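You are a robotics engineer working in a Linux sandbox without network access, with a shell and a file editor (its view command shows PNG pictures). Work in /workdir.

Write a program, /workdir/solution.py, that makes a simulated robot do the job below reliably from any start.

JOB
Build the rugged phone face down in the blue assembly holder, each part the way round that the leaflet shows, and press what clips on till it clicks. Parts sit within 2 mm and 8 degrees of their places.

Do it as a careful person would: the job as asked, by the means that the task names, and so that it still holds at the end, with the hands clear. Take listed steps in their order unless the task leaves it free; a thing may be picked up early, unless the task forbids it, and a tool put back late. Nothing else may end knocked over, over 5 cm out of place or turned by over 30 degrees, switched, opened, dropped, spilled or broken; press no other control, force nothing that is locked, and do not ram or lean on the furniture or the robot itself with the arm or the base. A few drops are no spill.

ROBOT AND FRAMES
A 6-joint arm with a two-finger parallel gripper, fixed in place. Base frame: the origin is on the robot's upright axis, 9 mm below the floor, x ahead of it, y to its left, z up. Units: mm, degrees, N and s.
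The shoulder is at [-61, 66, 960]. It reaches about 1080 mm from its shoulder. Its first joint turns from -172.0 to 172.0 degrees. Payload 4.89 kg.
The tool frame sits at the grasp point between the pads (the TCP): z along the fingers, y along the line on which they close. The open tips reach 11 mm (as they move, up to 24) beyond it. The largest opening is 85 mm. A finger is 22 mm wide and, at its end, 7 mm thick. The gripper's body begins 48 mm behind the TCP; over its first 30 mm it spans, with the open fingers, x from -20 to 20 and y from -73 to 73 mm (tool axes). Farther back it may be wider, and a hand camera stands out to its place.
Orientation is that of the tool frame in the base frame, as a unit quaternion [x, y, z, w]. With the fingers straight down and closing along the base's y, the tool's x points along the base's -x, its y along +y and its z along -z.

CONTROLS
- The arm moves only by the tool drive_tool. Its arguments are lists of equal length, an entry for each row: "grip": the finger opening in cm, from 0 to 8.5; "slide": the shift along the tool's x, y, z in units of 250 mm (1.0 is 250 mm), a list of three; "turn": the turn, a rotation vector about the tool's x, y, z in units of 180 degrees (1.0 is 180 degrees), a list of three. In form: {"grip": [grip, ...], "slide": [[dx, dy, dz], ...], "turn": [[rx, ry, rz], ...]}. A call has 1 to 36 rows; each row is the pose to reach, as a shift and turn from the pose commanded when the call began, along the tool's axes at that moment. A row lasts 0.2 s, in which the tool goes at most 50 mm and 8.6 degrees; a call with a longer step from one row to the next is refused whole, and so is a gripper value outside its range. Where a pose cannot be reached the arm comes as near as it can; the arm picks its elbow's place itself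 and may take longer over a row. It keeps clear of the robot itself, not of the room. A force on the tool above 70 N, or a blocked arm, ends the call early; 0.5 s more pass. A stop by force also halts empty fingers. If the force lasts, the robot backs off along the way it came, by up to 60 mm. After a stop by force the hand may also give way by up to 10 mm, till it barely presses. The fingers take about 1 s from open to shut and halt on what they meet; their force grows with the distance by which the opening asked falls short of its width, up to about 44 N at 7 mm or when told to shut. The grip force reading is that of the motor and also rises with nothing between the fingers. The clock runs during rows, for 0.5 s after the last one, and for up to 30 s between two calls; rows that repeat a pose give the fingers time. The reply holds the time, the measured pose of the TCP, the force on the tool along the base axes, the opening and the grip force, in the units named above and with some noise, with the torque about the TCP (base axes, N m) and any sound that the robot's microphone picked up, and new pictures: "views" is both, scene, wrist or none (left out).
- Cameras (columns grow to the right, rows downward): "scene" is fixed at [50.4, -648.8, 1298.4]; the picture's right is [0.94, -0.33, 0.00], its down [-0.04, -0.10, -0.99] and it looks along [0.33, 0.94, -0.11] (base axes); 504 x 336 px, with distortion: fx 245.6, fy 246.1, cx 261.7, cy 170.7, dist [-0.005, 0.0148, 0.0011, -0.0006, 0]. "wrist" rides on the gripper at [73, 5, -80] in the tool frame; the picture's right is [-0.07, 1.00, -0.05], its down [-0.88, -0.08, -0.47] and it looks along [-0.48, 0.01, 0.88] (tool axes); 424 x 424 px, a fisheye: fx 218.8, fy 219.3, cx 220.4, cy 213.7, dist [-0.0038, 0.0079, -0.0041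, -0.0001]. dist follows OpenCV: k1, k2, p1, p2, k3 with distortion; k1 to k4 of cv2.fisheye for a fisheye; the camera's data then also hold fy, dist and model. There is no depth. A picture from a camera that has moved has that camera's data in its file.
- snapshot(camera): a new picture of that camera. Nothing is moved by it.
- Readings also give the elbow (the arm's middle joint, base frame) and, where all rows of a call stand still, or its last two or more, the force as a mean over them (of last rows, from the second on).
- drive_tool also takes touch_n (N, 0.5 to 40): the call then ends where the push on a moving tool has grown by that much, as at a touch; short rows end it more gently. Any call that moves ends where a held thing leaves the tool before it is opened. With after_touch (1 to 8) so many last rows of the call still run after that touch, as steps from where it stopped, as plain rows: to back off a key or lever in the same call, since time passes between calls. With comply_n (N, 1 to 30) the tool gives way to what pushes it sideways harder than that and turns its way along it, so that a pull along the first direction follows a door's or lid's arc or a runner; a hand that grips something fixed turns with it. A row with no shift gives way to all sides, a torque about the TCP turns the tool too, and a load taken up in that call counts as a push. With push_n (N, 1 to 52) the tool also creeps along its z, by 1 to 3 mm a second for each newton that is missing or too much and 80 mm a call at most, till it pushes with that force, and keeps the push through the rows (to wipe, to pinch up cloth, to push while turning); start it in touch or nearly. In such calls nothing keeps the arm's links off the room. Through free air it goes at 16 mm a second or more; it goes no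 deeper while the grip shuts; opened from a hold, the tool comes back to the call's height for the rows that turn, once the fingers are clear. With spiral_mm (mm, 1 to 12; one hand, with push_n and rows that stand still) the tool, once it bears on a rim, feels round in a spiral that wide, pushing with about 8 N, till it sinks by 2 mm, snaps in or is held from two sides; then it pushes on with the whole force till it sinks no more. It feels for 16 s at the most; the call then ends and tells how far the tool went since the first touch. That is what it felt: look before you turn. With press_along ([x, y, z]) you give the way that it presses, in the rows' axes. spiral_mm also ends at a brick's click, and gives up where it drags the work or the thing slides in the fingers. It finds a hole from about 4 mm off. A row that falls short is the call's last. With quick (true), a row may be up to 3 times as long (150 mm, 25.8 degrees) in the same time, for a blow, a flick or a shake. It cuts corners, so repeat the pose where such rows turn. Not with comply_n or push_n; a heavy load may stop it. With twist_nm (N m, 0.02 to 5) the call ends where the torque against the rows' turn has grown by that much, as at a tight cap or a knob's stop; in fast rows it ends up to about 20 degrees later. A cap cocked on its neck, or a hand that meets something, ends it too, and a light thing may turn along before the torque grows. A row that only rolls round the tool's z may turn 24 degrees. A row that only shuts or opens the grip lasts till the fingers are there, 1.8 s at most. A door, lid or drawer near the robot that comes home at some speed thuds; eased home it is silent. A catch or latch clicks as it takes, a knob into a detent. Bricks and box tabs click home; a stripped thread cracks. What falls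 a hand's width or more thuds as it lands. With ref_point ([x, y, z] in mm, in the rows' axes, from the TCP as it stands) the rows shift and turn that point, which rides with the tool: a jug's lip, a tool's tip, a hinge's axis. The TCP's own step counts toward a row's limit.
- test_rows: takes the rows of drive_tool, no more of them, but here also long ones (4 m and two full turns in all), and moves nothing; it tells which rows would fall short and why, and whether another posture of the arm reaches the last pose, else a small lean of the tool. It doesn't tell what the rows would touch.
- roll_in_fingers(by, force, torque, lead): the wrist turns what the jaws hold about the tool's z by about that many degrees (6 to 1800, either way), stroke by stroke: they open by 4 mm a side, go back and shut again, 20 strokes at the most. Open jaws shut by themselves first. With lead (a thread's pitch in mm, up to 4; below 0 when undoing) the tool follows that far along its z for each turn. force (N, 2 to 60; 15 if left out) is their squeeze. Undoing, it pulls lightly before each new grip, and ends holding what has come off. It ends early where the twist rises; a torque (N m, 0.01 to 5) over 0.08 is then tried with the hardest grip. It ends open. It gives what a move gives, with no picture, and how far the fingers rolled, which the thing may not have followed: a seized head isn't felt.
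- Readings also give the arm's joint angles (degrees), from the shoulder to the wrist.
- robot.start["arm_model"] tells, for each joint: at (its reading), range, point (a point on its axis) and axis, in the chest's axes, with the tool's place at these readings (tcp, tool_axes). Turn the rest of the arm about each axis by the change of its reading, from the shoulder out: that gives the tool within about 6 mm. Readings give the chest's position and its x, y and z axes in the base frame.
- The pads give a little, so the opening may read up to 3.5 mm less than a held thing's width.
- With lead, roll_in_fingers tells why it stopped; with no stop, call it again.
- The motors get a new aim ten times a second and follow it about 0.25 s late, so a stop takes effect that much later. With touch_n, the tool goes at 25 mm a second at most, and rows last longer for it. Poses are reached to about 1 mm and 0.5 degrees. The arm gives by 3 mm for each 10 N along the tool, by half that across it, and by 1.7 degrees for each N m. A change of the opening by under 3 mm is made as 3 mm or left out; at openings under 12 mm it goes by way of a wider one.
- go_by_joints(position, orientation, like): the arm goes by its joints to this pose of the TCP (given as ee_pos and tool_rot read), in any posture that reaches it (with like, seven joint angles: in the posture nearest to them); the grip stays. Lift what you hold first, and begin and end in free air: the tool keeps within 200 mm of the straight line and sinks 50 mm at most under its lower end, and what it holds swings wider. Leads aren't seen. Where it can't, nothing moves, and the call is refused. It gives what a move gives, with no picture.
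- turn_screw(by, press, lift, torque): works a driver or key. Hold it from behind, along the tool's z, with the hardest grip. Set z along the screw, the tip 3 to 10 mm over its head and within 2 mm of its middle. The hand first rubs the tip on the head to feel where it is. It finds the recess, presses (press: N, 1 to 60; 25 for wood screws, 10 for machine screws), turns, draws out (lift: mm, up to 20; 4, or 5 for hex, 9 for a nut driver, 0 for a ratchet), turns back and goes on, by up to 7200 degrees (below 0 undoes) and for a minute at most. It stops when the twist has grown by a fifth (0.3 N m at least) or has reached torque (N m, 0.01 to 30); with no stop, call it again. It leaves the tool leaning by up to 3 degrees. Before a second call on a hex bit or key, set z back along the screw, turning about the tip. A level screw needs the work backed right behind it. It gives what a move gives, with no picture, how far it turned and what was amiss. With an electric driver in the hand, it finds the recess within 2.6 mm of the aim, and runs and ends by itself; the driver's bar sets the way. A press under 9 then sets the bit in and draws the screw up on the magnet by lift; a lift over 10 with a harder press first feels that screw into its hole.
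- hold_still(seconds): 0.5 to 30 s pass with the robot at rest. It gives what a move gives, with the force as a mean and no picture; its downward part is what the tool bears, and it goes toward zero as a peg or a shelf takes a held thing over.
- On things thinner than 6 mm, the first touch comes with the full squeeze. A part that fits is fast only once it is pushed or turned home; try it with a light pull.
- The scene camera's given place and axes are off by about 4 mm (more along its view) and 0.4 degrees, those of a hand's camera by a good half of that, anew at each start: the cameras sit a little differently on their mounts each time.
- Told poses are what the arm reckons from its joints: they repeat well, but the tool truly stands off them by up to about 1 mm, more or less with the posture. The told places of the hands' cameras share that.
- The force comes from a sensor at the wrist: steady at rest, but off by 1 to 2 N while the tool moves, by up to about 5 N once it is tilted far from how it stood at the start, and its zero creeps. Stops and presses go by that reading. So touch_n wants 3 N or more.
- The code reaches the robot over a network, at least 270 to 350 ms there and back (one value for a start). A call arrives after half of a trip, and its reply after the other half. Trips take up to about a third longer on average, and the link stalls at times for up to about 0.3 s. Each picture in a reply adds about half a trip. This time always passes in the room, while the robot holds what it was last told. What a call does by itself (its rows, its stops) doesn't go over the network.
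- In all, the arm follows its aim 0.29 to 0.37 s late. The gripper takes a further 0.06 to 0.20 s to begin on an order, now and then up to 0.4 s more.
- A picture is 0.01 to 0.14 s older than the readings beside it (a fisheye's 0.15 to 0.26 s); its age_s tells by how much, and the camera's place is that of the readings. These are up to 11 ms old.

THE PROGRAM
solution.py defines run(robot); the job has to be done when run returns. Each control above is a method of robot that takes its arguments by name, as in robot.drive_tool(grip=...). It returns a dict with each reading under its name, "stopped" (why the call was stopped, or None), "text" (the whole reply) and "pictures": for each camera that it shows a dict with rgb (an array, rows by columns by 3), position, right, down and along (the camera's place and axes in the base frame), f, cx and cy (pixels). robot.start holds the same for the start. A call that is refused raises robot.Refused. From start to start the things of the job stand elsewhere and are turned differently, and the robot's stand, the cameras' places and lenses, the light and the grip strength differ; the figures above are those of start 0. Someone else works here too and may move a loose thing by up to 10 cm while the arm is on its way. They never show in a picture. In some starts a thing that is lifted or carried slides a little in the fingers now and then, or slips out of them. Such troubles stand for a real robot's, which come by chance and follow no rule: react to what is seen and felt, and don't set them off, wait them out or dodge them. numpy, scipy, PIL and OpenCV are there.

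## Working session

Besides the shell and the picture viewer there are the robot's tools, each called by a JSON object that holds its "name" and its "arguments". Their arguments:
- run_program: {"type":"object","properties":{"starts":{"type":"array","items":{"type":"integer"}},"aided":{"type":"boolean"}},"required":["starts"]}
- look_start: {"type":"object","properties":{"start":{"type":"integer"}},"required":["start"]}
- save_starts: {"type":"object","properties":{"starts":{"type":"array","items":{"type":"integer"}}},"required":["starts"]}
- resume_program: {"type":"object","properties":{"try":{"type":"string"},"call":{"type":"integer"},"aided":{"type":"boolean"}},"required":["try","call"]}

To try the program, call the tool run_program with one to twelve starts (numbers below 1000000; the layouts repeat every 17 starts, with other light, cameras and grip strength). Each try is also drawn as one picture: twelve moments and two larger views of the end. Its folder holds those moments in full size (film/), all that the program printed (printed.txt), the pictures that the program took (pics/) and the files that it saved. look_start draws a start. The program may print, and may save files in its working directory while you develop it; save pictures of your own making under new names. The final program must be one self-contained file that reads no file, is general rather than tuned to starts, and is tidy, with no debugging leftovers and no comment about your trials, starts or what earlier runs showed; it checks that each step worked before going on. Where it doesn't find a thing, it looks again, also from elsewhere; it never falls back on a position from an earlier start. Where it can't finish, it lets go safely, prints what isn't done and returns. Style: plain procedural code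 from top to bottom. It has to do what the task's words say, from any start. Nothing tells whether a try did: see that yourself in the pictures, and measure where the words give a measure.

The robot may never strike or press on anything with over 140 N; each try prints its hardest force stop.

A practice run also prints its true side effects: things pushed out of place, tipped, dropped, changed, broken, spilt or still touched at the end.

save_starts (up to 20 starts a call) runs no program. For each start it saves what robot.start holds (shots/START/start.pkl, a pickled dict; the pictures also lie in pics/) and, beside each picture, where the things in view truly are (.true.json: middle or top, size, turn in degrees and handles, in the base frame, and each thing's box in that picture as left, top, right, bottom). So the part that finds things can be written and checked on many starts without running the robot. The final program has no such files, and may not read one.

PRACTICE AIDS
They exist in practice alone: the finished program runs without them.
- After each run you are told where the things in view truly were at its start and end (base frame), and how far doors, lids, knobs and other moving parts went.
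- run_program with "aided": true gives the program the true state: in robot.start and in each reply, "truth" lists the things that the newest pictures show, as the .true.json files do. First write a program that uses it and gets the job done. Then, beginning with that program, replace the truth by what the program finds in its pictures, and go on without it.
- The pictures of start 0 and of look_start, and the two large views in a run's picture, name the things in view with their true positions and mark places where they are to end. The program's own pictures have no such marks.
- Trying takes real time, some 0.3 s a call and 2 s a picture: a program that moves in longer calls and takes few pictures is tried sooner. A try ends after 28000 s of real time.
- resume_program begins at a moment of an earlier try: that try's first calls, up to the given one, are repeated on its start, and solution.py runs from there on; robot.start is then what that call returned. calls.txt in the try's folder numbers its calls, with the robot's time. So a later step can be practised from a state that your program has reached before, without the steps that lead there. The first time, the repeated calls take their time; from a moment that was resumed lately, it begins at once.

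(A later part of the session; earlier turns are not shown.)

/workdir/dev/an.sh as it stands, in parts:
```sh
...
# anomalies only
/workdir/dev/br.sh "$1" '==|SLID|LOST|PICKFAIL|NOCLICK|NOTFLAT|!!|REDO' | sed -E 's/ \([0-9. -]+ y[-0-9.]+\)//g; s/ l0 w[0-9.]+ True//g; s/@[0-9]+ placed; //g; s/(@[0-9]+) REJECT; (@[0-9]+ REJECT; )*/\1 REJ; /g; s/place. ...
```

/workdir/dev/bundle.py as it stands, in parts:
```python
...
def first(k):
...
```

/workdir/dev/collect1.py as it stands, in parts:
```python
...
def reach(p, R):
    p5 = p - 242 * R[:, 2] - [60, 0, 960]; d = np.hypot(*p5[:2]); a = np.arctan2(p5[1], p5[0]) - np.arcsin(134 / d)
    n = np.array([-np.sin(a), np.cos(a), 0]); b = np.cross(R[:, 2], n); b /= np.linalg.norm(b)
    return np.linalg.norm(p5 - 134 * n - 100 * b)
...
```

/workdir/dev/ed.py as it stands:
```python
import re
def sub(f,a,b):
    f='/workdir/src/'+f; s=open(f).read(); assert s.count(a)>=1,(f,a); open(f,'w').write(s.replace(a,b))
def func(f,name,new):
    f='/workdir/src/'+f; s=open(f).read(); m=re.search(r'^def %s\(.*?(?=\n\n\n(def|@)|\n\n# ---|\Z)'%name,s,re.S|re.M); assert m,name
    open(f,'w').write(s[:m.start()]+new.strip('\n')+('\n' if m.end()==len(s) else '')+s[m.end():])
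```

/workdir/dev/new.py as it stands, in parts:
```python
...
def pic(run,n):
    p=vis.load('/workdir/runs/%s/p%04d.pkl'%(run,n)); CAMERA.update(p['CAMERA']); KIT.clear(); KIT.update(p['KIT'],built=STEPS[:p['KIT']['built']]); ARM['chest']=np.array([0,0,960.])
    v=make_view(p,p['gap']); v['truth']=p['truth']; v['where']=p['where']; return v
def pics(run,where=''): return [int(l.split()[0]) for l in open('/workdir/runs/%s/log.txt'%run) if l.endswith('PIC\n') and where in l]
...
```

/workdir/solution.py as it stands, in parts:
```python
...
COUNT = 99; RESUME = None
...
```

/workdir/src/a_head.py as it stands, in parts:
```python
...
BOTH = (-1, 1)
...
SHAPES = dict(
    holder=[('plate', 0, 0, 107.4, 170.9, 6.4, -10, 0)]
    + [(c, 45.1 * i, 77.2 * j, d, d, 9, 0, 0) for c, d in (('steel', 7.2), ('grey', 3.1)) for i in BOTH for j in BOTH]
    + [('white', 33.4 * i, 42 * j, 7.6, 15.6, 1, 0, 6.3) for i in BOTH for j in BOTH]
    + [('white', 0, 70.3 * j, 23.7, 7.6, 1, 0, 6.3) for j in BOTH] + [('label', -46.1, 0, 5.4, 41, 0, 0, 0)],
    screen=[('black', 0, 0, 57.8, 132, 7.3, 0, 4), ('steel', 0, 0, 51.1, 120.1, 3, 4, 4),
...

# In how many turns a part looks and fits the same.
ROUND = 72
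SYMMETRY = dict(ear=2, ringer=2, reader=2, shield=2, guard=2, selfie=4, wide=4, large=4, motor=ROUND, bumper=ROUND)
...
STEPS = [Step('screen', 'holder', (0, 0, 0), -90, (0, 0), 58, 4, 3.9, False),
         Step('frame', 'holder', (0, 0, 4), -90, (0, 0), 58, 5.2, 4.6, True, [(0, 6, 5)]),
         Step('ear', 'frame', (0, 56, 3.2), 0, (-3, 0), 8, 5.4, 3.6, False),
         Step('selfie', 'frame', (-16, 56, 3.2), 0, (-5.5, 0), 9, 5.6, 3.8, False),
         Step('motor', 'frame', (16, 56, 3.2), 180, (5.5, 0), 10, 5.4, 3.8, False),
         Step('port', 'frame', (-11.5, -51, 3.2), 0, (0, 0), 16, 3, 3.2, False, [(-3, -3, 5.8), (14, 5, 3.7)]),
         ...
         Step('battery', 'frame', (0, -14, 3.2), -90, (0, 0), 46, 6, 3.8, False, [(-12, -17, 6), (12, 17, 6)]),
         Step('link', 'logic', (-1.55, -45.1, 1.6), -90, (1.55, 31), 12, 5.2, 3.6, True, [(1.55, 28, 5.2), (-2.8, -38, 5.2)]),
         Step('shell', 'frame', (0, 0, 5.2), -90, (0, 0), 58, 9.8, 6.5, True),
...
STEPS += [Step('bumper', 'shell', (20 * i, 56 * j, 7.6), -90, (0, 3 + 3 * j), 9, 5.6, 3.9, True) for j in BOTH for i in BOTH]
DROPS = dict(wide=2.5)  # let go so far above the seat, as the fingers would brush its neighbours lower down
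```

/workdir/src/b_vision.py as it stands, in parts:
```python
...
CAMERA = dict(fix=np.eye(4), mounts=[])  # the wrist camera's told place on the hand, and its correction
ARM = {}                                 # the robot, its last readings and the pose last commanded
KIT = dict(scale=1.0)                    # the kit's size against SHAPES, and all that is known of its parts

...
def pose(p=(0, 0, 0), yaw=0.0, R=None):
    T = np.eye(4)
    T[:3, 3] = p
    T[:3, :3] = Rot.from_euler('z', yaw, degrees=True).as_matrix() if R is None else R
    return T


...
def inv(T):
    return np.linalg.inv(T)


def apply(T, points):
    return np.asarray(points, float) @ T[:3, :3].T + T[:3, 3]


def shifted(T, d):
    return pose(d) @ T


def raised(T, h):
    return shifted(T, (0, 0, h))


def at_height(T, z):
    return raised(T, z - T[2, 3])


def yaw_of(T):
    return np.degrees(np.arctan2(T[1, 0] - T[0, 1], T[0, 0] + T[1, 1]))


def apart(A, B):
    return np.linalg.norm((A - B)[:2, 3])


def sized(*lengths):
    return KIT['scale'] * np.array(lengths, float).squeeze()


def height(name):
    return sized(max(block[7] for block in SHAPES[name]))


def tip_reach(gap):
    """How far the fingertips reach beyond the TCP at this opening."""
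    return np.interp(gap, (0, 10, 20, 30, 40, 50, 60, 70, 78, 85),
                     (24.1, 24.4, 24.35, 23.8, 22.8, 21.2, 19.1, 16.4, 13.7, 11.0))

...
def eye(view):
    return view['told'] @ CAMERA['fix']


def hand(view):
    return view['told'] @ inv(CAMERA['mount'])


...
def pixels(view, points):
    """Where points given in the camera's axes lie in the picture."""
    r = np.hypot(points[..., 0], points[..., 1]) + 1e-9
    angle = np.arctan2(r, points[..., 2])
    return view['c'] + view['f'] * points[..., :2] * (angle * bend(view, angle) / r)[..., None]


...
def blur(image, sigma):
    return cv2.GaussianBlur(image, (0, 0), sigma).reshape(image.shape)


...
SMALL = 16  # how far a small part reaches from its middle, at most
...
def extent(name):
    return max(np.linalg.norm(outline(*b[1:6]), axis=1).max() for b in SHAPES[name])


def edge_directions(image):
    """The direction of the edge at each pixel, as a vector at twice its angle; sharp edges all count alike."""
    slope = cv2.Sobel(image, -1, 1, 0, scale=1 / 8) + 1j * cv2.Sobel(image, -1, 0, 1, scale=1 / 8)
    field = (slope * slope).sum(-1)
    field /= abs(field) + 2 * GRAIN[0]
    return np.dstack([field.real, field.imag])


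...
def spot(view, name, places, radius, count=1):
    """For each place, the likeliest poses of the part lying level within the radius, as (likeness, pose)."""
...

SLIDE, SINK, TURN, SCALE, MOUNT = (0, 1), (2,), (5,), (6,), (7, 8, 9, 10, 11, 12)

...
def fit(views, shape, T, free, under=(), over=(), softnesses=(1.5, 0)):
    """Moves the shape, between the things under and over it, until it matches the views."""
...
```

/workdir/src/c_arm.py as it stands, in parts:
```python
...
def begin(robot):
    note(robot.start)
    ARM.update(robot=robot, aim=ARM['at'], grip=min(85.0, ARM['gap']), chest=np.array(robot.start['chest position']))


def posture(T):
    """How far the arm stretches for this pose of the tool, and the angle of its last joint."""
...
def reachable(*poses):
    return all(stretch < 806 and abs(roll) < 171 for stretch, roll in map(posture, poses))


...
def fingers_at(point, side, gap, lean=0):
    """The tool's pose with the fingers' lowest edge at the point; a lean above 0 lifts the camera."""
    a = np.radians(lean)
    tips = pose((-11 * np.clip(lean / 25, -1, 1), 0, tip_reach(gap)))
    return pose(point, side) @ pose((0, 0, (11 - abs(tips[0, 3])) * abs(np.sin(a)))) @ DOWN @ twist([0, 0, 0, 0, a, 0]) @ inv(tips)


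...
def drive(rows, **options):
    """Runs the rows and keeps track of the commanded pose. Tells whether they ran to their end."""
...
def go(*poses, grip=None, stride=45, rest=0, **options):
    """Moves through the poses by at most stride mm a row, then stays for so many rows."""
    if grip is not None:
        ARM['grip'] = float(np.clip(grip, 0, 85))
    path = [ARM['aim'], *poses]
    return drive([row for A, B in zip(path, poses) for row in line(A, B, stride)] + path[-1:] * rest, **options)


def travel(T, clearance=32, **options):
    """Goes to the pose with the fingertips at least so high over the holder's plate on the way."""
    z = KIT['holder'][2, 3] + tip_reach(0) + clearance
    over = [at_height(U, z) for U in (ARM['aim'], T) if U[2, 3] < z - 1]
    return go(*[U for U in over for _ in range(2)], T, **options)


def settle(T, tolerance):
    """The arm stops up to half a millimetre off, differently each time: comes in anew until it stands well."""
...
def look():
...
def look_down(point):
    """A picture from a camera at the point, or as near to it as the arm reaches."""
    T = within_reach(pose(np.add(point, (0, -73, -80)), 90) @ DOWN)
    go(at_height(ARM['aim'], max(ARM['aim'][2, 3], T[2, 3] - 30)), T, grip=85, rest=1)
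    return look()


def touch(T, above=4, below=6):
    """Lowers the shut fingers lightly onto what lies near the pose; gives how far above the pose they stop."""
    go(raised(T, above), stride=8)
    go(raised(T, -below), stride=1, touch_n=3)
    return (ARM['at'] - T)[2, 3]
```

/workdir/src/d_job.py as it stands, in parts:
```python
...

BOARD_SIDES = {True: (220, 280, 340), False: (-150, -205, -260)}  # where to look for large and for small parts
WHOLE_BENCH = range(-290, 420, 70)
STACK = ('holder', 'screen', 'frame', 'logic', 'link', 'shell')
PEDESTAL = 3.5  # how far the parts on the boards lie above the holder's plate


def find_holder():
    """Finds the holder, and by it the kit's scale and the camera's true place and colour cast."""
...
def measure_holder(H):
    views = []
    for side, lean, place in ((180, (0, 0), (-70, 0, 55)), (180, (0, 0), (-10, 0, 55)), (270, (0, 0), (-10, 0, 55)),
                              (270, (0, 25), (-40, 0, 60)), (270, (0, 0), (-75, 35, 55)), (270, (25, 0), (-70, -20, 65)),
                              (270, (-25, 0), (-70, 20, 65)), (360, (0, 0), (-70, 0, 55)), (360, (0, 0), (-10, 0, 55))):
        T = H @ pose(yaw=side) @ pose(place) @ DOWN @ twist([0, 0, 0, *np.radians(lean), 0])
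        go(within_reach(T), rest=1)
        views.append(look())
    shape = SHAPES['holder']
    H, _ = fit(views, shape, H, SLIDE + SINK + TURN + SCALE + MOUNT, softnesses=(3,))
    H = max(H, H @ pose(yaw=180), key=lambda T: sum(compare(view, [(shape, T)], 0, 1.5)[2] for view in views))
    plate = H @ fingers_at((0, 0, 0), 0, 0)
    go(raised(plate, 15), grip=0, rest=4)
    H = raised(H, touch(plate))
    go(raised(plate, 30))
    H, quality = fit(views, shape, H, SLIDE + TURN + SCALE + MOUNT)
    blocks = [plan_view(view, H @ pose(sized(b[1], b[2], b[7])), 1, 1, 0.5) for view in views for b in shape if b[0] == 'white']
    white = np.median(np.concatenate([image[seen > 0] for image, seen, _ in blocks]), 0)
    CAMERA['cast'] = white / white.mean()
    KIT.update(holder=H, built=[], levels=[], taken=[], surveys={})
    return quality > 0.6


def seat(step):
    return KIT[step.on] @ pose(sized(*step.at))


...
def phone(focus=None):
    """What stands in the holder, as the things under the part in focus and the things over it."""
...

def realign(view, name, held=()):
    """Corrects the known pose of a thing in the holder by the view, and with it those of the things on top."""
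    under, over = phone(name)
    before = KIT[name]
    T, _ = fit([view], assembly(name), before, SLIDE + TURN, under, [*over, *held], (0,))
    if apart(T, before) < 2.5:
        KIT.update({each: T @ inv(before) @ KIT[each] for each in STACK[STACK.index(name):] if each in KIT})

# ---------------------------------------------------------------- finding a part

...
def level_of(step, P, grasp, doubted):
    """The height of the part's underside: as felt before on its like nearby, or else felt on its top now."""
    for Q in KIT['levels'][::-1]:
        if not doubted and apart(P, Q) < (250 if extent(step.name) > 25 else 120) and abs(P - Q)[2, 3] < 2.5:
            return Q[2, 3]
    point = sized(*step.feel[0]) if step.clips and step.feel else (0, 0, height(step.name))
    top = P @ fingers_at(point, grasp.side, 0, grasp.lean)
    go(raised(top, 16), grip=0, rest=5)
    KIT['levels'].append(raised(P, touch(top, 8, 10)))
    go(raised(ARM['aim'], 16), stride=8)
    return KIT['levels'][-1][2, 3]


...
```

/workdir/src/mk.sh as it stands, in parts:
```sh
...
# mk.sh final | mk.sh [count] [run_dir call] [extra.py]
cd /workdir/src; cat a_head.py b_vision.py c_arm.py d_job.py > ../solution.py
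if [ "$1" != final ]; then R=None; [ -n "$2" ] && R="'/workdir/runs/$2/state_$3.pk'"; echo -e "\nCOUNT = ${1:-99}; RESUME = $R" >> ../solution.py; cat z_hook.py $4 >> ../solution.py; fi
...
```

```bash
cd /workdir/src; cp -r ../src ../dev/src_028; python3 - <<'E'
import sys; sys.path.insert(0,'/workdir/dev')
from ed import *
s=open('d_job.py').read()
head=s[:s.index('# ---------------------------------------------------------------- finding a part')]
head=head.replace('''BOARD_SIDES = {True: (220, 280, 340), False: (-150, -205, -260)}  # where to look for large and for small parts
WHOLE_BENCH = range(-290, 420, 70)
''','').replace("PEDESTAL = 3.5  # how far the parts on the boards lie above the holder's plate\n",'')
head=head.replace("levels=[], taken=[], surveys={})","levels={}, taken=[], surveys={})")
head=head.replace('''def realign(''','''def on_holder(points):
    return (abs(apply(inv(KIT['holder']), points))[..., :2] < sized(*SHAPES['holder'][0][3:5]) / 2).all(-1)


def standing(points):
    """How high the holder and what is built so far stand at these points; beside them, the bench."""
    z = np.full(len(points), KIT['holder'][2, 3] + sized(SHAPES['holder'][0][6]))
    for shape, T in sum(phone(), []):
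        local = apply(inv(T), points)[:, :2] / KIT['scale']
        for block in shape:
            z[(2 * abs(local - block[1:3]) < block[3:5]).all(1)] = T[2, 3] + sized(block[7])
    return z


def realign(''')
open('d_job.py','w').write(head+r'''# ---------------------------------------------------------------- planning a grasp


Grasp = namedtuple('Grasp', 'point side width lean', defaults=[0])  # in the part's axes, as fingers_at takes them


def turns(name, P):
    """The poses in which the part looks and fits as it does in P."""
    return [P @ pose(yaw=yaw) for yaw in range(0, 360, max(30, 360 // SYMMETRY.get(name, 1)))]


def pinches(name):
    """The ways to pinch a part, square on or askew: the side, the width between the fingers, and the skew."""
    return [(side + skew, (width + 8 * abs(np.sin(np.radians(skew)))) / np.cos(np.radians(skew)), abs(skew))
            for side, width in zip((90, 0, 270, 180), sized(*SHAPES[name][0][3:5] * 2)) if 6 < width < 70
            for skew in (range(-21, 22, 7) if name in ('logic', 'battery') else (0,))]


def leaned(name, P, grasp):
    """The grasp, leaned as far as the arm needs to reach it, with its lowest edge so much deeper; or None."""
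    x, y, z = grasp.point
    for lean in sorted(range(-20, 51, 2), key=abs):
        low = max(z - 11 * abs(np.sin(np.radians(lean))), min(z, -3.6 if name in LARGE else 0.4))
        option = grasp._replace(point=(x, y, low), lean=lean)
        if reachable(P @ fingers_at(*option), raised(P @ fingers_at(*option), 36)):
            return option
    return None


def can_seat(step, grasp):
    """Whether the arm can seat the part with this grasp, rather than only bring it nearer."""
    upright = abs(grasp.lean) <= (0 if step.name in ('logic', 'link') else 8 if 'spare' in KIT else 16)
    return upright and (grasp.side - step.side) % 180 == 0 and reachable(raised(seat(step) @ fingers_at(*grasp), 30))


def plan_grasp(step, P):
    """The pose of a part on a pedestal, turned to suit the arm, and the grasp for it; or None if it is out of reach."""
    point = (*sized(*step.hold), sized(step.edge) - step.depth)
    ways = [(step.side, sized(step.width), 0), (step.side + 180, sized(step.width), 2)]
    if step.hold == (0, 0):
        ways += [(side, width, 20 + skew / 2) for side, width, skew in pinches(step.name)]
    plans = []
    for U in turns(step.name, P):
        for side, width, cost in ways:
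            grasp = leaned(step.name, U, Grasp(point, side, width))
            if grasp:
                strain = abs(posture(U @ fingers_at(*grasp))[1]) / 100 + max(grasp.lean / 4, -grasp.lean / 3)
                plans.append((strain + (cost if can_seat(step, grasp) else max(cost, 19)), U, grasp))
    return min(plans, key=first)[1:] if plans else None


def clutter(view, edges, T, width):
    """How much stands where the open fingers come down: on the holder as built, elsewhere by the edges seen there."""
    feet = apply(T, [(x, side * (width / 2 + y), tip_reach(width)) for x in range(-13, 14) for y in range(3, 15) for side in BOTH])
    u, v = np.clip(pixels(view, apply(inv(eye(view)), feet + (0, 0, 5))), 0, len(edges) - 1).round().astype(int).T
    built = np.clip((standing(feet) - feet[:, 2] - 2) / 3, 0, 1)
    return np.where(on_holder(feet), built, edges[v, u]).mean()


def plan_rescue(name, P, view, tried):
    """Like plan_grasp for a part that lies anywhere: the grasp with the most room that hasn't been tried yet."""
    edges = (edge_directions(blur(view['rgb'], 0.8)) ** 2).sum(-1)
    _, x, y, w, h, *_ = SHAPES[name][0]
    low = -3 if name in LARGE and name != 'link' else min(0, sized(SHAPES[name][0][7]) - 4.5)
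    plans = []
    for U in turns(name, P)[:3]:
        for side, width, skew in pinches(name):
            for shift in np.linspace(-1, 1, 5) * max(8, (sized(w + h) - width) / 4):
                point = apply(pose((*sized(x, y), low), side), (shift, 0, 0))
                grasp = leaned(name, U, Grasp(point, side, width))
                if grasp:
                    T = U @ fingers_at(*grasp)
                    again = sum(np.exp(-(apart(T, S) / 8) ** 2) * (T[:3, 1] @ S[:3, 1]) ** 8 for S in tried)
                    strain = abs(shift) / 500 + (skew + abs(grasp.lean)) / 300 + abs(posture(T)[1]) / 2e4 + abs(T[2, 1]) / 4
                    plans.append((clutter(view, edges, T, width) + 0.3 * again + strain, U, grasp))
    return min(plans, key=first)[1:] if plans else None

# ---------------------------------------------------------------- finding a part on its pedestal


# Stations of the camera, from the holder's middle.
PARTS_BOARD = tuple((-40, y, 210) for y in (220, 280, 340))
MODULE_BOARD = tuple((x, y, 175) for x in (-70, 30) for y in (-110, -180, -250))
WHOLE_BENCH = tuple((x, y, 190) for x in (-100, 10) for y in range(-320, 420, 80))
PEDESTAL = 3.5  # about how far the parts on the boards lie above the holder's plate


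def board_of(name):
    return PARTS_BOARD if name in LARGE else MODULE_BOARD


def survey(stations):
    return [look_down(KIT['holder'][:3, 3] + station) for station in stations]


def rival_likeness(view, name, places):
    """How much each place looks like another small part that is still to be built in."""
    rivals = {step.name for step in STEPS if step not in KIT['built']} - {name, *LARGE} if extent(name) < SMALL else ()
    scores = [[score for score, _ in spot(view, rival, places, 3 if extent(rival) < SMALL else 12)] for rival in rivals]
    return np.max([np.zeros(len(places))] + scores, 0)


def candidates(name, views, spared):
    """Places where two of the views agree that the part may lie, the likeliest first: merit, pose and these views."""
    level, radius = KIT['holder'][2, 3] + sized(PEDESTAL), 165 if name in LARGE else 120
    places = []
    for _, P in sorted(sum((spot(view, name, [at_height(eye(view), level)], radius, 8) for view in views), []), key=first)[::-1]:
        if len(places) < 16 and all(apart(P, Q) > 8 for Q in places + spared):
            places.append(P)
    seen = [spot(view, name, places, 8) for view in views]
    rivals = [rival_likeness(view, name, [P for _, P in spots]) for view, spots in zip(views, seen)]
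    ranked = []
    for k in range(len(places)):
        a, b = np.argsort([-spots[k][0] for spots in seen])[:2]
        own, rival = (seen[a][k][0] + seen[b][k][0]) / 2, (rivals[a][k] + rivals[b][k]) / 2
        if seen[b][k][0] > 0:
            ranked.append((own + 2 * min(0.1, own - rival), seen[a][k][1], [views[a], views[b]]))
    return sorted(ranked, key=first)[::-1]


def look_over(T):
    """A picture from nearly straight above what the fingers would hold in the pose T."""
    back = -T[:3, 0] * (1, 1, 0) / np.hypot(*T[:2, 0])
    poses = [shifted(raised(T, 33), way * back) for way in (45, 30, 15, 0)]
    travel(next((U for U in poses if reachable(U)), poses[-1]), grip=85, rest=2)
    return look()


def level_of(step, P, grasp):
    """The height of the part's underside: as felt before nearby on its board, or else felt on its top now."""
    felt = KIT['levels'].setdefault(board_of(step.name), [])
    for Q in felt[::-1]:
        if step.name not in LARGE or apart(P, Q) < 250 and abs(P - Q)[2, 3] < 2.5:
            return Q[2, 3]
    point = sized(*step.feel[0][:3]) if step.clips and step.feel else (0, 0, height(step.name))
    top = P @ fingers_at(point, grasp.side, 0, grasp.lean)
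    go(raised(top, 16), grip=0, rest=5)
    felt.append(raised(P, touch(top, 8, 10)))
    go(raised(ARM['aim'], 16), stride=8)
    return felt[-1][2, 3]


def fit_either_way(views, name, P, free, under=()):
    """Fits the part as it lies in P and, if that makes a difference, end for end; gives the better fit."""
    free += TURN * (SYMMETRY.get(name) != ROUND)
    fits = [fit(views, SHAPES[name], P @ pose(yaw=yaw), free, under) for yaw in (0, 180)[:2 - (name in SYMMETRY)]]
    return max(fits, key=lambda result: result[1])


def inspect(step, P, far_views=None):
    """Looks closely at a place. If the part lies there on a pedestal, gives its pose and the grasp for it.

    Without views from farther off, the height of P is taken as known.
    """
    name, shape = step.name, SHAPES[step.name]
    free = SLIDE + TURN * (SYMMETRY.get(name) != ROUND)
    plan = plan_grasp(step, P)
    if plan is None:
        return None
    above = look_over(plan[0] @ fingers_at(*plan[1]))
    score, P = spot(above, name, [P], 12)[0]
    if score < max(0.15 if extent(name) < SMALL else 0.43, rival_likeness(above, name, [P])[0] - 0.08):
        return None
    P, quality = fit_either_way([above], name, P, SLIDE)
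    plan = plan_grasp(step, P)
    if quality < 0.6 or plan is None:
        return None
    P, grasp = plan
    if far_views:
        P, _ = fit(far_views + [above], shape, P, SLIDE + SINK, softnesses=(2, 1))
        if abs(P - plan[0])[2, 3] > (22 if name in LARGE else 5.5):
            return None
        P, _ = fit([above], shape, at_height(P, level_of(step, P, grasp)), free)
    go(raised(P @ fingers_at(*grasp), 14), grip=grasp.width + 25, rest=3)
    beside = look()
    Q, quality = fit([beside], shape, P, SLIDE)
    if quality < 0.4 or apart(P, Q) > 2.5:
        return None
    return fit([above, beside], shape, P, free, softnesses=(0,))[0], grasp


def find(step):
    """Looks for the part on its board, first in the views there are and then in new ones."""
    board = board_of(step.name)
    for anew in (False, True):
        if anew or board not in KIT['surveys']:
            KIT['surveys'][board] = survey(np.add(board, np.multiply((-15, 25, 10), anew)))
        for merit, P, views in candidates(step.name, KIT['surveys'][board], KIT['taken'])[:3]:
            plan = inspect(step, P, views) if merit > 0.3 and not on_holder(P[:3, 3]) else None
            if plan:
                KIT['taken'].append(plan[0])
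                return plan
    return None

# ---------------------------------------------------------------- finding a part that has gone astray


def stations_round(name, P):
    x, y = (P - KIT['holder'])[:2, 3]
    return [(min(x + dx, 85), y + dy, 190 if name in LARGE else 140) for dx, dy in ((0, 0), (-50, 0), (0, 55), (50, 0), (0, -35))]


def size_up(name, P, views):
    """How sure it is that the part lies near P, at whatever height and slant, and its pose there."""
    _, P = spot(views[0], name, [P], 14)[0]
    ray = (P - eye(views[0]))[:3, 3]
    places = [shifted(P, ray / ray[2] * (KIT['holder'][2, 3] + z - P[2, 3])) for z in range(-12, 24, 3)]
    seen = [spot(view, name, places, 2.5) for view in views]
    k = np.argmax(np.sum([[max(score, 0) for score, _ in spots] for spots in seen], 0))
    under = sum(phone(), [])
    P, _ = fit(views, SHAPES[name], seen[0][k][1], SLIDE + SINK, under, softnesses=(2.5,))
    P, quality = fit_either_way(views, name, P, SLIDE + SINK + TILT, under)
    own = np.median([spot(view, name, [P], 2.5)[0][0] for view in views])
    rival = np.median([rival_likeness(view, name, [P]) for view in views])
    sunk = P[2, 3] < standing(P[None, :3, 3])[0] - 3
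    return (quality + own) / 2 + min(0, own - rival) - sunk, P


def track_down(step, near, tried):
    """Searches round the place where the part was lost, then ever wider. Gives its pose and a grasp to rescue it."""
    name, sightings = step.name, []
    spared = [seat(other) for other in STEPS if other.on in KIT and other != step and other.name not in LARGE
              and (other in KIT['built'] or other.name == name)] * (name not in LARGE)
    for stations in ([] if near is None else [stations_round(name, near)]) + [WHOLE_BENCH]:
        for _, P, _ in candidates(name, survey(stations), spared)[:3]:
            views = survey(stations_round(name, P))
            sightings.append((*size_up(name, P, views), views[0]))
            spared.append(P)
            if sightings[-1][0] > 0.65:
                return plan_rescue(name, *sightings[-1][1:], tried)
    certainty, *sighting = max(sightings, key=first, default=[0])
    return plan_rescue(name, *sighting, tried) if certainty > 0.35 else None

# ---------------------------------------------------------------- moving a part


def holding(grasp):
    return abs(ARM['gap'] - grasp.width) < min(4, 1 + 0.12 * grasp.width)


def let_go(grasp):
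    go(grip=max(grasp.width + 4, ARM['gap'] + 4, 12.3), rest=3)
    go(raised(ARM['aim'], 15), stride=5)


def pick(step, P, grasp):
    """Takes hold of the part. Gives its pose in the tool's axes, or None."""
    G = fingers_at(*grasp)
    if apart(ARM['aim'], P @ G) > 10:
        travel(at_height(P @ G, max(KIT['holder'][2, 3] + 55, (P @ G)[2, 3] + 15)), grip=grasp.width + 7, rest=3)
    if go(raised(P @ G, 10), grip=grasp.width + 7, rest=2, touch_n=4) and go(P @ G, stride=2, touch_n=4):
        settle(P @ G, (0.8, 0.8, 0.25))
    off = (inv(P) @ ARM['at'] - G)[:3, 3]
    off -= G[:3, 1] * (G[:3, 1] @ off)  # the fingers centre the part between them
    if grasp.point[2] + off[2] < max(sized(step.edge) - 1.3, 1.5):
        go(grip=grasp.width - 6, rest=3)
        if holding(grasp) and go(raised(ARM['aim'], 12), stride=6):
            return inv(shifted(G, off))
        go(grip=max(grasp.width + 7, 12.3), rest=3)
    go(raised(ARM['aim'], 30), stride=8)
    return None


def carry(step, grasp, T):
    clearance = max(19, (seat(step) - KIT['holder'])[2, 3] + (25 if step.name == 'link' else 13))
    return holding(grasp) and travel(T, clearance, stride=20, rest=2) and holding(grasp)


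def put_aside(step, grasp, held, pedestal):
    """Lays the part on an empty pedestal, turned so that the arm can take it well from there, and inspects it."""
    def cost(yaw):
        P = pedestal @ pose(yaw=yaw)
        T, plan = P @ inv(held), plan_grasp(step, P)
        return (not reachable(T, raised(T, 30)), not (plan and can_seat(step, plan[1])),
                abs((yaw + 90) % 180 - 90) + abs(posture(T)[1] - posture(ARM['aim'])[1]) / 6)

    P = pedestal @ pose(yaw=min((a + b for a in (0, 180) for b in range(-18, 19, 6)), key=cost))
    arrived = carry(step, grasp, raised(P @ inv(held), 10))
    if arrived:
        go(raised(P @ inv(held), -2), stride=1, touch_n=3)
    let_go(grasp)
    return inspect(step, P) if arrived else None


def rub(radius):
    """Slides what is under the fingers round a small circle, pressing lightly, so that it finds its recess."""
    A = ARM['aim']
    circle = [shifted(A, (radius * np.cos(a), radius * np.sin(a), 0)) for a in np.arange(18) * np.pi / 8]
    drive([A] * 2 + circle + [A] * 3, push_n=4)


def place(step, grasp, held):
    """Brings the part over its seat, aims by a last look, and sets it in. Tells whether it got there."""
    name, fills_holder = step.name, step.width > 52
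    hover = 8.5 if fills_holder or name == 'link' else 6.5
    if not carry(step, grasp, raised(seat(step) @ inv(held), 13 if step.on == 'shell' else hover)):
        let_go(grasp)
        return False
    view = look()
    U = hand(view) @ held
    if fills_holder:
        U, _ = fit([view], SHAPES[name], U, SLIDE + TURN, sum(phone(), []))
    for base in ('holder',) + (() if fills_holder else ('frame', 'logic') if step.on == 'logic' else (step.on,)):
        realign(view, base, [(SHAPES[name], U)])
    S = seat(step)
    T = pose(S[:3, 3], yaw_of(S) - yaw_of(U)) @ shifted(hand(view), -U[:3, 3])
    ARM['clicked'] = False
    settle(raised(T, hover - 1), (0.18, 0.18, 1))
    if name in DROPS:
        go(raised(ARM['aim'], DROPS[name] - (ARM['at'] - T)[2, 3]), stride=0.8)
    else:
        go(raised(ARM['aim'], -hover - 4), stride=0.8, touch_n=3)
        for radius in (0.8, 1.4):
            if holding(grasp) and not step.clips and step.edge > 4 and (ARM['at'] - T)[2, 3] > 1.2:
                rub(radius)
        go(rest=5, push_n=1.5)
    let_go(grasp)
    return True

# ---------------------------------------------------------------- pressing and checking


def tops(step, side):
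    """Poses of the shut fingers on the seated part."""
    points = [sized(*point) for point in step.feel] or [(*sized(*step.hold), height(step.name))]
    leans = [PRESS_LEANS.get(step.name, 0) * np.cos(np.radians(side - step.side)), 0]
    return [seat(step) @ fingers_at(point, side, 0, lean) for point, lean in zip(points, leans)]


def lies_flat(T):
    """Feels whether the part lies down in its recess, and helps it in if it rides on the rim."""
    go(raised(T, 10), grip=0, rest=4)
    proud = touch(T)
    for radius in (1.2, 2.2):
        if 0.9 < proud < 3:
            rub(radius)
            proud = (ARM['at'] - T)[2, 3]
    go(raised(ARM['aim'], 12), stride=6)
    return -1.5 < proud < 0.9


def clicks_home(T):
    """Presses the part, harder by degrees, until it clicks; but not while it stands too high to be on its clips."""
    go(raised(T, 12), grip=0, rest=4)
    proud = touch(T, 6)
    for radius in (0, 1.2, 2.2):
        if radius and -1.5 < proud < 4:
            rub(radius)
            proud = (ARM['at'] - T)[2, 3]
        for force in (8, 13, 19, 26, 34, 43, 52):
            if -1.5 < proud < 1.9 and not ARM['clicked'] and not go(rest=10, push_n=force):
                break
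        go(rest=8, push_n=3)
        proud = (ARM['at'] - T)[2, 3]
        if ARM['clicked']:
            break
    go(raised(ARM['aim'], 15), stride=5)
    return ARM['clicked']


def seated(step, side):
    top, *others = tops(step, side)
    return (clicks_home if step.clips else lies_flat)(top) and all(map(lies_flat, others))

# ---------------------------------------------------------------- the job


def install(step, plan):
    """Builds one part in. If it is lost or misses its seat, it is brought back to a pedestal and taken anew."""
    pedestal, near, tried = KIT.get('spare'), None, []
    for _ in range(10):
        astray = plan is None
        plan = plan or track_down(step, near, tried)
        if plan is None:
            return False
        (P, grasp), plan = plan, None
        if pedestal is None:
            pedestal = pose(P[:3, 3], yaw_of(P))
        held = pick(step, P, grasp)
        if held is None:
            tried.append(P @ fingers_at(*grasp))
        elif astray or not can_seat(step, grasp):
            plan = put_aside(step, grasp, held, pedestal)
        elif place(step, grasp, held) and seated(step, grasp.side):
            if step.name == 'frame':
                KIT['spare'] = pedestal
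            return True
        near = ARM['at']
    return False


def record(step):
    KIT[step.name] = seat(step)
    KIT['built'].append(step)


def build():
    if not find_holder():
        return
    find(next(step for step in STEPS if step.name == 'guard'))  # feels its board's level; a touch might tip a smaller part
    KIT['taken'].clear()
    for step in STEPS:
        if step.name == 'shell':
            loose = [other for other in KIT['built'] if not other.clips and not other.feel and other.name not in LARGE]
            if not all(seated(other, other.side) or install(other, None) for other in loose):
                return
        if not install(step, find(step)):
            return
        record(step)


def run(robot):
    begin(robot)
    build()
    go(raised(ARM['aim'], 80))
    left = [step.name for step in STEPS if step not in KIT['built']]
    print('Not built in: ' + ', '.join(left) if left else 'The phone is built.')
''')
sub('d_job.py',"KIT.update(holder=H, built=[], levels={}, taken=[], surveys={})","KIT['holder'] = H")
sub('a_head.py',"KIT = dict(scale=1.0)                    # the kit's size against SHAPES, and all that is known of its parts","KIT = dict(scale=1.0, built=[], taken=[], levels={}, surveys={})  # its size against SHAPES, and what is known of its parts")
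sub('a_head.py',"[(1.55, 28, 5.2), (-2.8, -38, 5.2)]","[(1.55, 25.7, 5.2), (-2.8, -38, 5.2)]")
sub('a_head.py',"lower down\n","lower down\nPRESS_LEANS = dict(link=6)  # press with the fingers leaned so far, as they would bear on its neighbours too\n")
sub('a_head.py',"# In how many turns","LARGE = ('screen', 'frame', 'shell', 'logic', 'battery', 'link')  # these lie on the parts board, the others on the module board\n\n# In how many turns")
sub('a_head.py',"def sized(","def first(entry):\n    return entry[0]\n\n\ndef sized(")
sub('b_vision.py',"SLIDE, SINK, TURN, SCALE, MOUNT = (0, 1), (2,), (5,)","SLIDE, SINK, TILT, TURN, SCALE, MOUNT = (0, 1), (2,), (3, 4), (5,)")
sub('d_job.py',"step.feel[0][:3]","step.feel[0]")
E
cat ../dev/sh.sh; grep -n "left the tool" ../runs/02*/log.txt | cut -c1-260 | head
```

```text
#!/bin/bash
# sh.sh run_start [exclude] [only-parts-regex]
for d in /workdir/runs/$1; do echo "== ${d##*/}"
grep -E '^#|left the|force on|reach|block' $d/log.txt | grep -vE "${2:-XXXX}" | sed -E 's/^([0-9]+ [^ ]+) .*(left the tool|force on the tool[^;]*|out of reach|block[a-z]*).*/!!\1 \2/' | tr -s ' ' | tr -d "',{}" | sed 's/^# //; s/np\.//g; s/-0\.00/0/g; s/ 0\.00/ 0/g; s/\b0\././g' | cut -c1-160 | awk '{printf "%s%s", $0, (/STATE/ ? "\n" : "; ")} END {print "END"}' | grep -E "${3:-.}|END$"
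done
../runs/021_start1/log.txt:360:243 pick 583.0  [679.7, 456.4, 782.1] F [-6.09, -0.8, 4.85] gap 9.7 9.1 4.9 stopped in row 3: the held thing left the tool; the commanded pose is now the measured one
../runs/021_start1/log.txt:387:260 pick 625.6  [680.0, 456.8, 781.9] F [-4.41, -0.7, 3.42] gap 9.7 10.1 4.5 stopped in row 3: the held thing left the tool; the commanded pose is now the measured one
../runs/021_start1/log.txt:488:331 pick 790.8  [678.5, 456.9, 782.3] F [-7.34, -2.0, 4.55] gap 9.7 7.7 9.1 stopped in row 3: the held thing left the tool; the commanded pose is now the measured one
../runs/027_start3/log.txt:68:52 place/carry/travel 109.2  [708.5, 411.1, 789.9] F [-0.7, 0.3, -1.7] gap 49.7 49.6 0.1 stopped in row 11: the held thing left the tool; the commanded pose is now the measured one
../runs/028_start11/log.txt:105:75 pick 170.6  [621.7, 643.8, 775.5] F [-0.2, -0.5, -0.7] gap 48.8 48.8 0.1 stopped in row 2: the held thing left the tool; the commanded pose is now the measured one
../runs/028_start8/log.txt:354:238 place/carry/travel 568.3  [685.8, 40.8, 788.8] F [-0.4, -0.4, -0.5] gap 9.9 8.9 0.1 stopped in row 11: the held thing left the tool; the commanded pose is now the measured oneTraceback (most recent call last):
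  File "<stdin>", line 443, in <module>
  File "/workdir/dev/ed.py", line 3, in sub
    f='/workdir/src/'+f; s=open(f).read(); assert s.count(a)>=1,(f,a); open(f,'w').write(s.replace(a,b))
                                                  ^^^^^^^^^^^^^
AssertionError: ('/workdir/src/a_head.py', "KIT = dict(scale=1.0)                    # the kit's size against SHAPES, and all that is known of its parts")
```

```bash
cd /workdir/src; grep -n "^KIT" a_head.py | cat -A | cut -c1-200; wc a_head.py d_job.py ../dev/src_028/*; diff a_head.py ../dev/src_028/a_head.py | head
```

```text
   97  1251  7237 a_head.py
  510  3253 23373 d_job.py
   97  1251  7237 ../dev/src_028/a_head.py
  382  2480 18250 ../dev/src_028/b_vision.py
  126   752  5684 ../dev/src_028/c_arm.py
  391  2402 17230 ../dev/src_028/d_job.py
    5    62   444 ../dev/src_028/mk.sh
   74   689  5338 ../dev/src_028/z_hook.py
 1682 12140 84793 total
```

```bash
cd /workdir/src; python3 - <<'E'
import sys; sys.path.insert(0,'/workdir/dev')
from ed import *
sub('b_vision.py',"KIT = dict(scale=1.0)                    # the kit's size against SHAPES, and all that is known of its parts","KIT = dict(scale=1.0, built=[], taken=[], levels={}, surveys={})  # its size against SHAPES, and what is known of its parts")
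sub('a_head.py',"[(1.55, 28, 5.2), (-2.8, -38, 5.2)]","[(1.55, 25.7, 5.2), (-2.8, -38, 5.2)]")
sub('a_head.py',"lower down\n","lower down\nPRESS_LEANS = dict(link=6)  # press with the fingers leaned so far, as they would bear on its neighbours too\n")
sub('a_head.py',"# In how many turns","LARGE = ('screen', 'frame', 'shell', 'logic', 'battery', 'link')  # these lie on the parts board, the others on the module board\n\n# In how many turns")
sub('b_vision.py',"def sized(","def first(entry):\n    return entry[0]\n\n\ndef sized(")
sub('b_vision.py',"SLIDE, SINK, TURN, SCALE, MOUNT = (0, 1), (2,), (5,)","SLIDE, SINK, TILT, TURN, SCALE, MOUNT = (0, 1), (2,), (3, 4), (5,)")
sub('d_job.py',"step.feel[0][:3]","step.feel[0]")
E
cat > z_hook.py <<'E'

# ==== DEV HOOK
import pickle as _pk, sys as _sys, time as _time, os as _os
cv2.setNumThreads(1)
np.set_printoptions(precision=2, suppress=True, linewidth=200)
DBG = dict(calls=0, log=open('log.txt', 'w'), t0=_time.time(), dropped=set(), drop=None, truth=None)
def log(*a): print('#', *a, file=DBG['log'], flush=True)
def _stack(k=2):
    fr = _sys._getframe(k); st = []
    while fr and fr.f_code.co_name not in ('run', 'build', 'install', '<module>'): st.append(fr.f_code.co_name); fr = fr.f_back
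    return '/'.join([x for x in st[::-1] if x not in ('drive', 'go', 'look', '_w', '<listcomp>', 'find', '_carry')])
class Spy:
    def __init__(s, r): s.r = r; s.start = r.start; s.Refused = r.Refused
    def __getattr__(s, n):
        def f(**kw):
            st = _stack(); forced = False
            if DBG['drop'] is not None and 'carry' in st:
                way = np.linalg.norm(np.diff([[0, 0, 0]] + kw['slide'], axis=0), axis=1).cumsum()
                k = int(np.searchsorted(way, DBG['drop'] * way[-1])); DBG['drop'] = None; forced = True
                kw = {key: v[:k + 2] for key, v in kw.items()}; kw['grip'] = [g if i < k else min(8.5, ARM['gap'] / 10 + .6) for i, g in enumerate(kw['grip'])]
            r = getattr(s.r, n)(**kw); DBG['calls'] += 1
            if forced: r = dict(r, stopped='forced', text='FORCED left the tool measured one')
            if r.get('heard'): DBG['f'] = kw.get('push_n', 0)
            if n == 'snapshot':
                DBG['truth'] = r.get('truth')
                _pk.dump(dict(r['pictures'][kw['camera']], truth=r.get('truth'), gap=ARM['gap'], at=ARM['at'], CAMERA=CAMERA, KIT=_kit(), where=st), open('p%04d.pkl' % DBG['calls'], 'wb'))
                print(DBG['calls'], st, 'PIC', file=DBG['log'], flush=True)
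            elif 'ee_pos' in r:
                extra = [l for l in r['text'].split('\n') if l.split(':')[0] not in ('time_s','ee_pos','tool_rot','wrist_force','mean force','moment','finger_gap','grasp_force','joint angles','elbow','chest position','chest axes','stops so far') and not l.startswith('joints allow')]
                extra = ' | '.join(extra).replace("the force on the tool changed by as much as was asked; the commanded pose now lies on the row's line, as far along as the tool got", 'TOUCH')
                print(DBG['calls'], st, r['time_s'], {k: v for k, v in kw.items() if k not in ('grip', 'slide', 'turn')} or '', r['ee_pos'], 'F', r.get('mean force') or r['wrist_force'], 'gap %.1f' % (10 * kw.get('grip', [0])[-1]), r['finger_gap'], r['grasp_force'], extra, file=DBG['log'], flush=True)
            return r
        return f
def _kit(): return dict(KIT, built=len(KIT['built']), surveys={})
def _tilt(T): return np.degrees(np.arccos(min(1, T[2, 2])))
def _b(T): return '(%.1f %.1f %.1f y%.1f)' % (*T[:3, 3], yaw_of(T))
def _h(T): return '(%.0f %.0f %.0f)' % tuple((T - KIT['holder'])[:3, 3])
def _d(T): return '(%.2f %.2f %.2f y%.1f)' % (*T[:3, 3], yaw_of(T))
def _wrap(name, say):
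    f = globals()[name]
    def _w(*a, **k):
        r = f(*a, **k); t = say(r, *a, **k)
        if t: log(t)
        return r
    globals()[name] = _w
_wrap('look', lambda v: v.update(truth=DBG['truth']))
_wrap('fit', lambda r, v, s, T, free, *a, **k: 'fit%d%s q%.2f' % (len(v), _d(inv(T) @ r[0]), r[1]))
NAMES = dict(screen='screen', frame='mid frame', ear='ear sp', selfie='selfie', motor='coin', port='port board', ringer='ringer', logic='logic', large='large cam', wide='wide cam', reader='reader', shield='shield', battery='phone battery', link='link', shell='back shell', guard='guard', bumper='bumper')
def _true(name, T, views):
    ts = [(apply(inv(T), t['centre']) - (0, 0, height(name) / 2), t) for v in views for t in v['truth'] or [] if NAMES[name] in t['name']]
    return min(ts, key=lambda e: np.linalg.norm(e[0])) if ts else (None, None)
def _sized(r, name, P, views, *a):
    off, t = _true(name, r[1], views)
    if t is None or np.linalg.norm(off) > 15: return '@%d SIZE %.2f FALSE%s' % (DBG['calls'], r[0], _h(r[1]))
    return '@%d SIZE %.2f %s t%.0f/%d err%.0f' % (DBG['calls'], r[0], _h(r[1]), _tilt(r[1]), t['tilt'], np.linalg.norm(off))
_wrap('size_up', _sized)
def _inhand(r, view, base, held=()):
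    if base != 'holder': return
    s, T = held[0]; name = [n for n in SHAPES if SHAPES[n] is s][0]; off, t = _true(name, T, [view])
    if t is None: return
    dy = (t['yaw'] - yaw_of(T) + 45) % 90 - 45 if SYMMETRY.get(name) != ROUND else 0
    if name == 'link': off += (0.8, 0, 3.3)
    if abs(off).max() > 1.7 or t['tilt'] > 2 or abs(dy) > 2: return 'SLID true %s y%.0f tilt %s' % (np.round(off, 1), dy, t['tilt'])
_wrap('realign', _inhand)
_wrap('spot', lambda r, v, n, p, radius, *a: radius == 12 and _sys._getframe(2).f_code.co_name == 'inspect' and 'spot %.2f' % r[0][0])
_wrap('candidates', lambda r, *a: '@%d cands %s' % (DBG['calls'], ' '.join('%.2f' % c[0] + _h(c[1]) for c in r[:3])))
_g = lambda r: 's%d l%d' % (r[1].side, r[1].lean)
_wrap('inspect', lambda r, *a: '@%d ' % DBG['calls'] + ('REJECT' if r is None else 'plan %s %s' % (_b(r[0]), _g(r))))
_wrap('track_down', lambda r, *a: 'NOTFOUND' if r is None else 'rescue %s at %.0f %.0f' % (_g(r), *r[1].point[:2]))
_wrap('touch', lambda r, *a: 'touch %.2f' % r)
_wrap('rub', lambda r, x: 'RUB %.1f' % x)
_wrap('pick', lambda r, *a: '@%d PICKFAIL' % DBG['calls'] if r is None else 'picked gap %.1f' % ARM['gap'])
_wrap('place', lambda r, *a: '@%d ' % DBG['calls'] + ('placed' if r else 'LOST'))
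_wrap('lies_flat', lambda r, *a: not r and 'NOTFLAT')
_wrap('clicks_home', lambda r, *a: 'click%s' % DBG.get('f') if r else 'NOCLICK')
def _save(name):
    _pk.dump((_kit(), CAMERA, {k: ARM[k] for k in ('aim', 'grip', 'chest')}, DBG['calls']), open('state_%d.pk' % DBG['calls'], 'wb'))
    return 'STATE %s %d wall %.0f cpu %.0f' % (name, DBG['calls'], _time.time() - DBG['t0'], _time.process_time())
_wrap('record', lambda r, s: _save(s.name))
_wrap('find_holder', lambda r: 'holder %s s%.3f ' % (_b(KIT['holder']), KIT['scale']) + _save('holder') if r else 'NOHOLDER')
_c = carry
def _carry(step, grasp, T):
    if step not in DBG['dropped'] and DBG['rng'].random() < DROP: DBG['drop'] = DBG['rng'].random(); DBG['dropped'].add(step)
    return _c(step, grasp, T)
carry = _carry
_run = run
def run(robot):
    DBG['rng'] = np.random.default_rng(int(robot.start['pictures']['wrist']['rgb'].sum()))
    _i = install; globals()['install'] = lambda s, p: len(KIT['built']) < COUNT and (_i(s, p) or log('GAVEUP') or DROP > 0 and s.name not in ('screen', 'frame', 'logic', 'shell'))
    _run(Spy(robot))
E
cat > mk.sh <<'E'
#!/bin/bash
# mk.sh final | mk.sh [count] [drop probability] [extra.py]
cd /workdir/src; cat a_head.py b_vision.py c_arm.py d_job.py > ../solution.py
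if [ "$1" != final ]; then echo -e "\nCOUNT = ${1:-99}; DROP = ${2:-0}" >> ../solution.py; cat z_hook.py $3 >> ../solution.py; fi
mkdir -p /tmp/chk; cd /tmp/chk; python3 -c "import runpy; runpy.run_path('/workdir/solution.py')" && echo built
E
./mk.sh 99 0.6; cd ../dev; cat > t21.py <<'E'
from new import *
# offline smoke test on the dropped ringer of 028_start8
run='028_start8'; ns=[n for n in pics(run) if 238<n<262]; vs=[pic(run,n) for n in ns]; print([(n,v['where']) for n,v in zip(ns,vs)]); KIT['levels']={}
t=time.time(); c=candidates('ringer',vs[:3],[]); print([(round(m,2),b(P)) for m,P,_ in c[:4]],time.time()-t)
t=time.time(); s,P=size_up('ringer',c[0][1],[vs[2],vs[0],vs[1]]); print(s,b(P),np.degrees(np.arccos(P[2,2])),time.time()-t,[x for x in vs[2]['truth'] if 'ringer' in x['name']])
t=time.time(); print(plan_rescue('ringer',P,vs[2],[])[1],time.time()-t)
for st in STEPS[:16]: print(st.name,plan_grasp(st,pose((700,600,755),-90))[1], end='; ')
E
python3 t21.py
```

```text
built
[(242, 'look_down'), (244, 'look_down'), (246, 'inspect/look_over'), (248, 'inspect/look_over'), (250, 'inspect/look_over'), (252, 'look_down'), (254, 'look_down'), (256, 'look_down'), (258, 'inspect/look_over'), (260, 'inspect/look_over')]
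[(np.float64(0.85), '(680.4 14.9 748.0 y10.6)'), (np.float64(0.21), '(685.8 32.5 748.0 y95.3)'), (np.float64(-0.36), '(703.6 -102.2 748.0 y42.4)'), (np.float64(-0.41), '(665.4 11.8 748.0 y108.0)')] 16.68572998046875
0.5750363886563861 (681.1 15.3 751.5 y16.5) 1.6269926604802287 4.063204526901245 [{'name': 'ringer speaker', 'centre': [681.0, 15.0, 755.0], 'size': [20.0, 16.0, 6.0], 'yaw': 16.0, 'tilt': 0, 'foot_top_z': [752.0, 758.0]}]
Grasp(point=(np.float64(-1.7763568394002505e-15), np.float64(-8.0), np.float64(0.0)), side=90, width=np.float64(19.741050452825206), lean=0) 0.11246609687805176
screen Grasp(point=(np.float64(0.0), np.float64(0.0), np.float64(0.06805034227642359)), side=-90, width=np.float64(57.53672996300814), lean=0); frame Grasp(point=(np.float64(0.0), np.float64(0.0), np.float64(0.5584654449593511)), side=-90, width=np.float64(57.53672996300814), lean=0); ear Grasp(point=(np.float64(-2.9760377567073175), np.float64(0.0), np.float64(1.7568679620731724)), side=0, width=np.float64(7.936100684552847), lean=0); selfie Grasp(point=(np.float64(-5.4560692206300825), np.float64(0.0), np.float64(1.7552704791869926)), side=0, width=np.float64(8.928113270121953), lean=0); motor Grasp(point=(np.float64(5.4560692206300825), np.float64(0.0), np.float64(1.5568679620731727)), side=180, width=np.float64(9.920125855691058), lean=0); port Grasp(point=(np.float64(0.0), np.float64(0.0), np.float64(-0.22396224329268266)), side=0, width=np.float64(15.872201369105694), lean=0); ringer Grasp(point=(np.float64(1.4880188783536588), np.float64(0.0), np.float64(2.1504780305284568)), side=180, width=np.float64(15.872201369105694), lean=0); logic Grasp(point=(np.float64(0.0), np.float64(0.0), np.float64(-1.5143773459756091)), side=-90, width=np.float64(49.600629278455294), lean=0); Traceback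 (most recent call last):
  File "/workdir/dev/t21.py", line 7, in <module>
    for st in STEPS[:16]: print(st.name,plan_grasp(st,pose((700,600,755),-90))[1], end='; ')
                                        ~~~~~~~~~~^^^^^^^^^^^^^^^^^^^^^^^^^^^^
  File "/workdir/src/d_job.py", line 141, in plan_grasp
    plans.append((strain + (cost if can_seat(step, grasp) else max(cost, 19)), U, grasp))
                                    ~~~~~~~~^^^^^^^^^^^^^
  File "/workdir/src/d_job.py", line 126, in can_seat
    return upright and (grasp.side - step.side) % 180 == 0 and reachable(raised(seat(step) @ fingers_at(*grasp), 30))
                                                                                ~~~~^^^^^^
  File "/workdir/src/d_job.py", line 49, in seat
    return KIT[step.on] @ pose(sized(*step.at))
           ~~~^^^^^^^^^
KeyError: 'logic'
```

```bash
cd /workdir/dev; python3 - <<'E'
from ed import *
sub('d_job.py',"return KIT[step.on] @ pose(sized(*step.at))","return KIT.get(step.on, KIT['holder']) @ pose(sized(*step.at))")
func('d_job.py','candidates','''
def candidates(name, views, spared):
    """Places where two of the views agree that the part may lie, the likeliest first: merit, pose and these views."""
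    level, radius = KIT['holder'][2, 3] + sized(PEDESTAL), 165 if name in LARGE else 120
    sightings = [entry for view in views for entry in spot(view, name, [at_height(eye(view), level)], radius, 8)]
    places = []
    for _, P in sorted(sightings, key=first, reverse=True):
        if len(places) < 14 and all(apart(P, Q) > 8 for Q in places + spared):
            places.append(P)
    agreed = []
    for spots in zip(*[spot(view, name, places, 7) for view in views]):
        a, b = np.argsort([-score for score, _ in spots])[:2]
        if spots[b][0] > 0:
            agreed.append(((spots[a][0] + spots[b][0]) / 2, [spots[a][1], spots[b][1]], [views[a], views[b]]))
    ranked = []
    for own, poses, pair in sorted(agreed, key=first, reverse=True)[:6]:
        rival = np.mean([rival_likeness(view, name, P) for view, P in zip(pair, poses)])
        ranked.append((own + 2 * min(0.1, own - rival), poses[0], pair))
    return sorted(ranked, key=first, reverse=True)
''')
func('d_job.py','rival_likeness','''
def rival_likeness(view, name, P):
    """How much the place looks like another small part that is still to be built in."""
    rivals = {step.name for step in STEPS if step not in KIT['built']} - {name, *LARGE} if extent(name) < SMALL else ()
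    return max([0] + [spot(view, rival, [P], 3 if extent(rival) < SMALL else 11)[0][0] for rival in rivals])
''')
sub('d_job.py',"rival_likeness(above, name, [P])[0]","rival_likeness(above, name, P)")
sub('d_job.py',"rival_likeness(view, name, [P]) for","rival_likeness(view, name, P) for")
E
sed -i '$d' t21.py; python3 -m cProfile -s tottime t21.py | head -20 | cut -c1-200
```

```text
[(242, 'look_down'), (244, 'look_down'), (246, 'inspect/look_over'), (248, 'inspect/look_over'), (250, 'inspect/look_over'), (252, 'look_down'), (254, 'look_down'), (256, 'look_down'), (258, 'inspect/
[(np.float64(0.85), '(680.4 14.9 748.0 y10.6)'), (np.float64(0.22), '(685.8 32.5 748.0 y95.3)'), (np.float64(-0.36), '(703.6 -102.2 748.0 y42.4)'), (np.float64(-0.41), '(665.4 11.8 748.0 y108.0)')] 11
0.5750363886563861 (681.1 15.3 751.5 y16.5) 1.6269926604802287 4.182431221008301 [{'name': 'ringer speaker', 'centre': [681.0, 15.0, 755.0], 'size': [20.0, 16.0, 6.0], 'yaw': 16.0, 'tilt': 0, 'foot_to
Grasp(point=(np.float64(-1.7763568394002505e-15), np.float64(-8.0), np.float64(0.0)), side=90, width=np.float64(19.741050452825206), lean=0) 0.16510963439941406
         1674132 function calls (1659301 primitive calls) in 16.435 seconds

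   Ordered by: internal time

   ncalls  tottime  percall  cumtime  percall filename:lineno(function)
    16237   13.392    0.001   13.392    0.001 {filter2D}
     1312    0.482    0.000    1.214    0.001 b_vision.py:182(draw)
     2201    0.294    0.000   12.124    0.006 b_vision.py:253(unexplained)
    15593    0.211    0.000    0.211    0.000 {method 'reduce' of 'numpy.ufunc' objects}
     2037    0.181    0.000    0.181    0.000 {GaussianBlur}
     1276    0.130    0.000   15.226    0.012 b_vision.py:238(likeness)
     1420    0.089    0.000    0.672    0.000 b_vision.py:151(paint)
     2236    0.085    0.000    0.119    0.000 b_vision.py:11(pose)
     8316    0.068    0.000    0.096    0.000 numeric.py:1219(roll)
    12788    0.059    0.000    0.064    0.000 b_vision.py:26(apply)
    12246    0.050    0.000    0.383    0.000 b_vision.py:153(corners)
```

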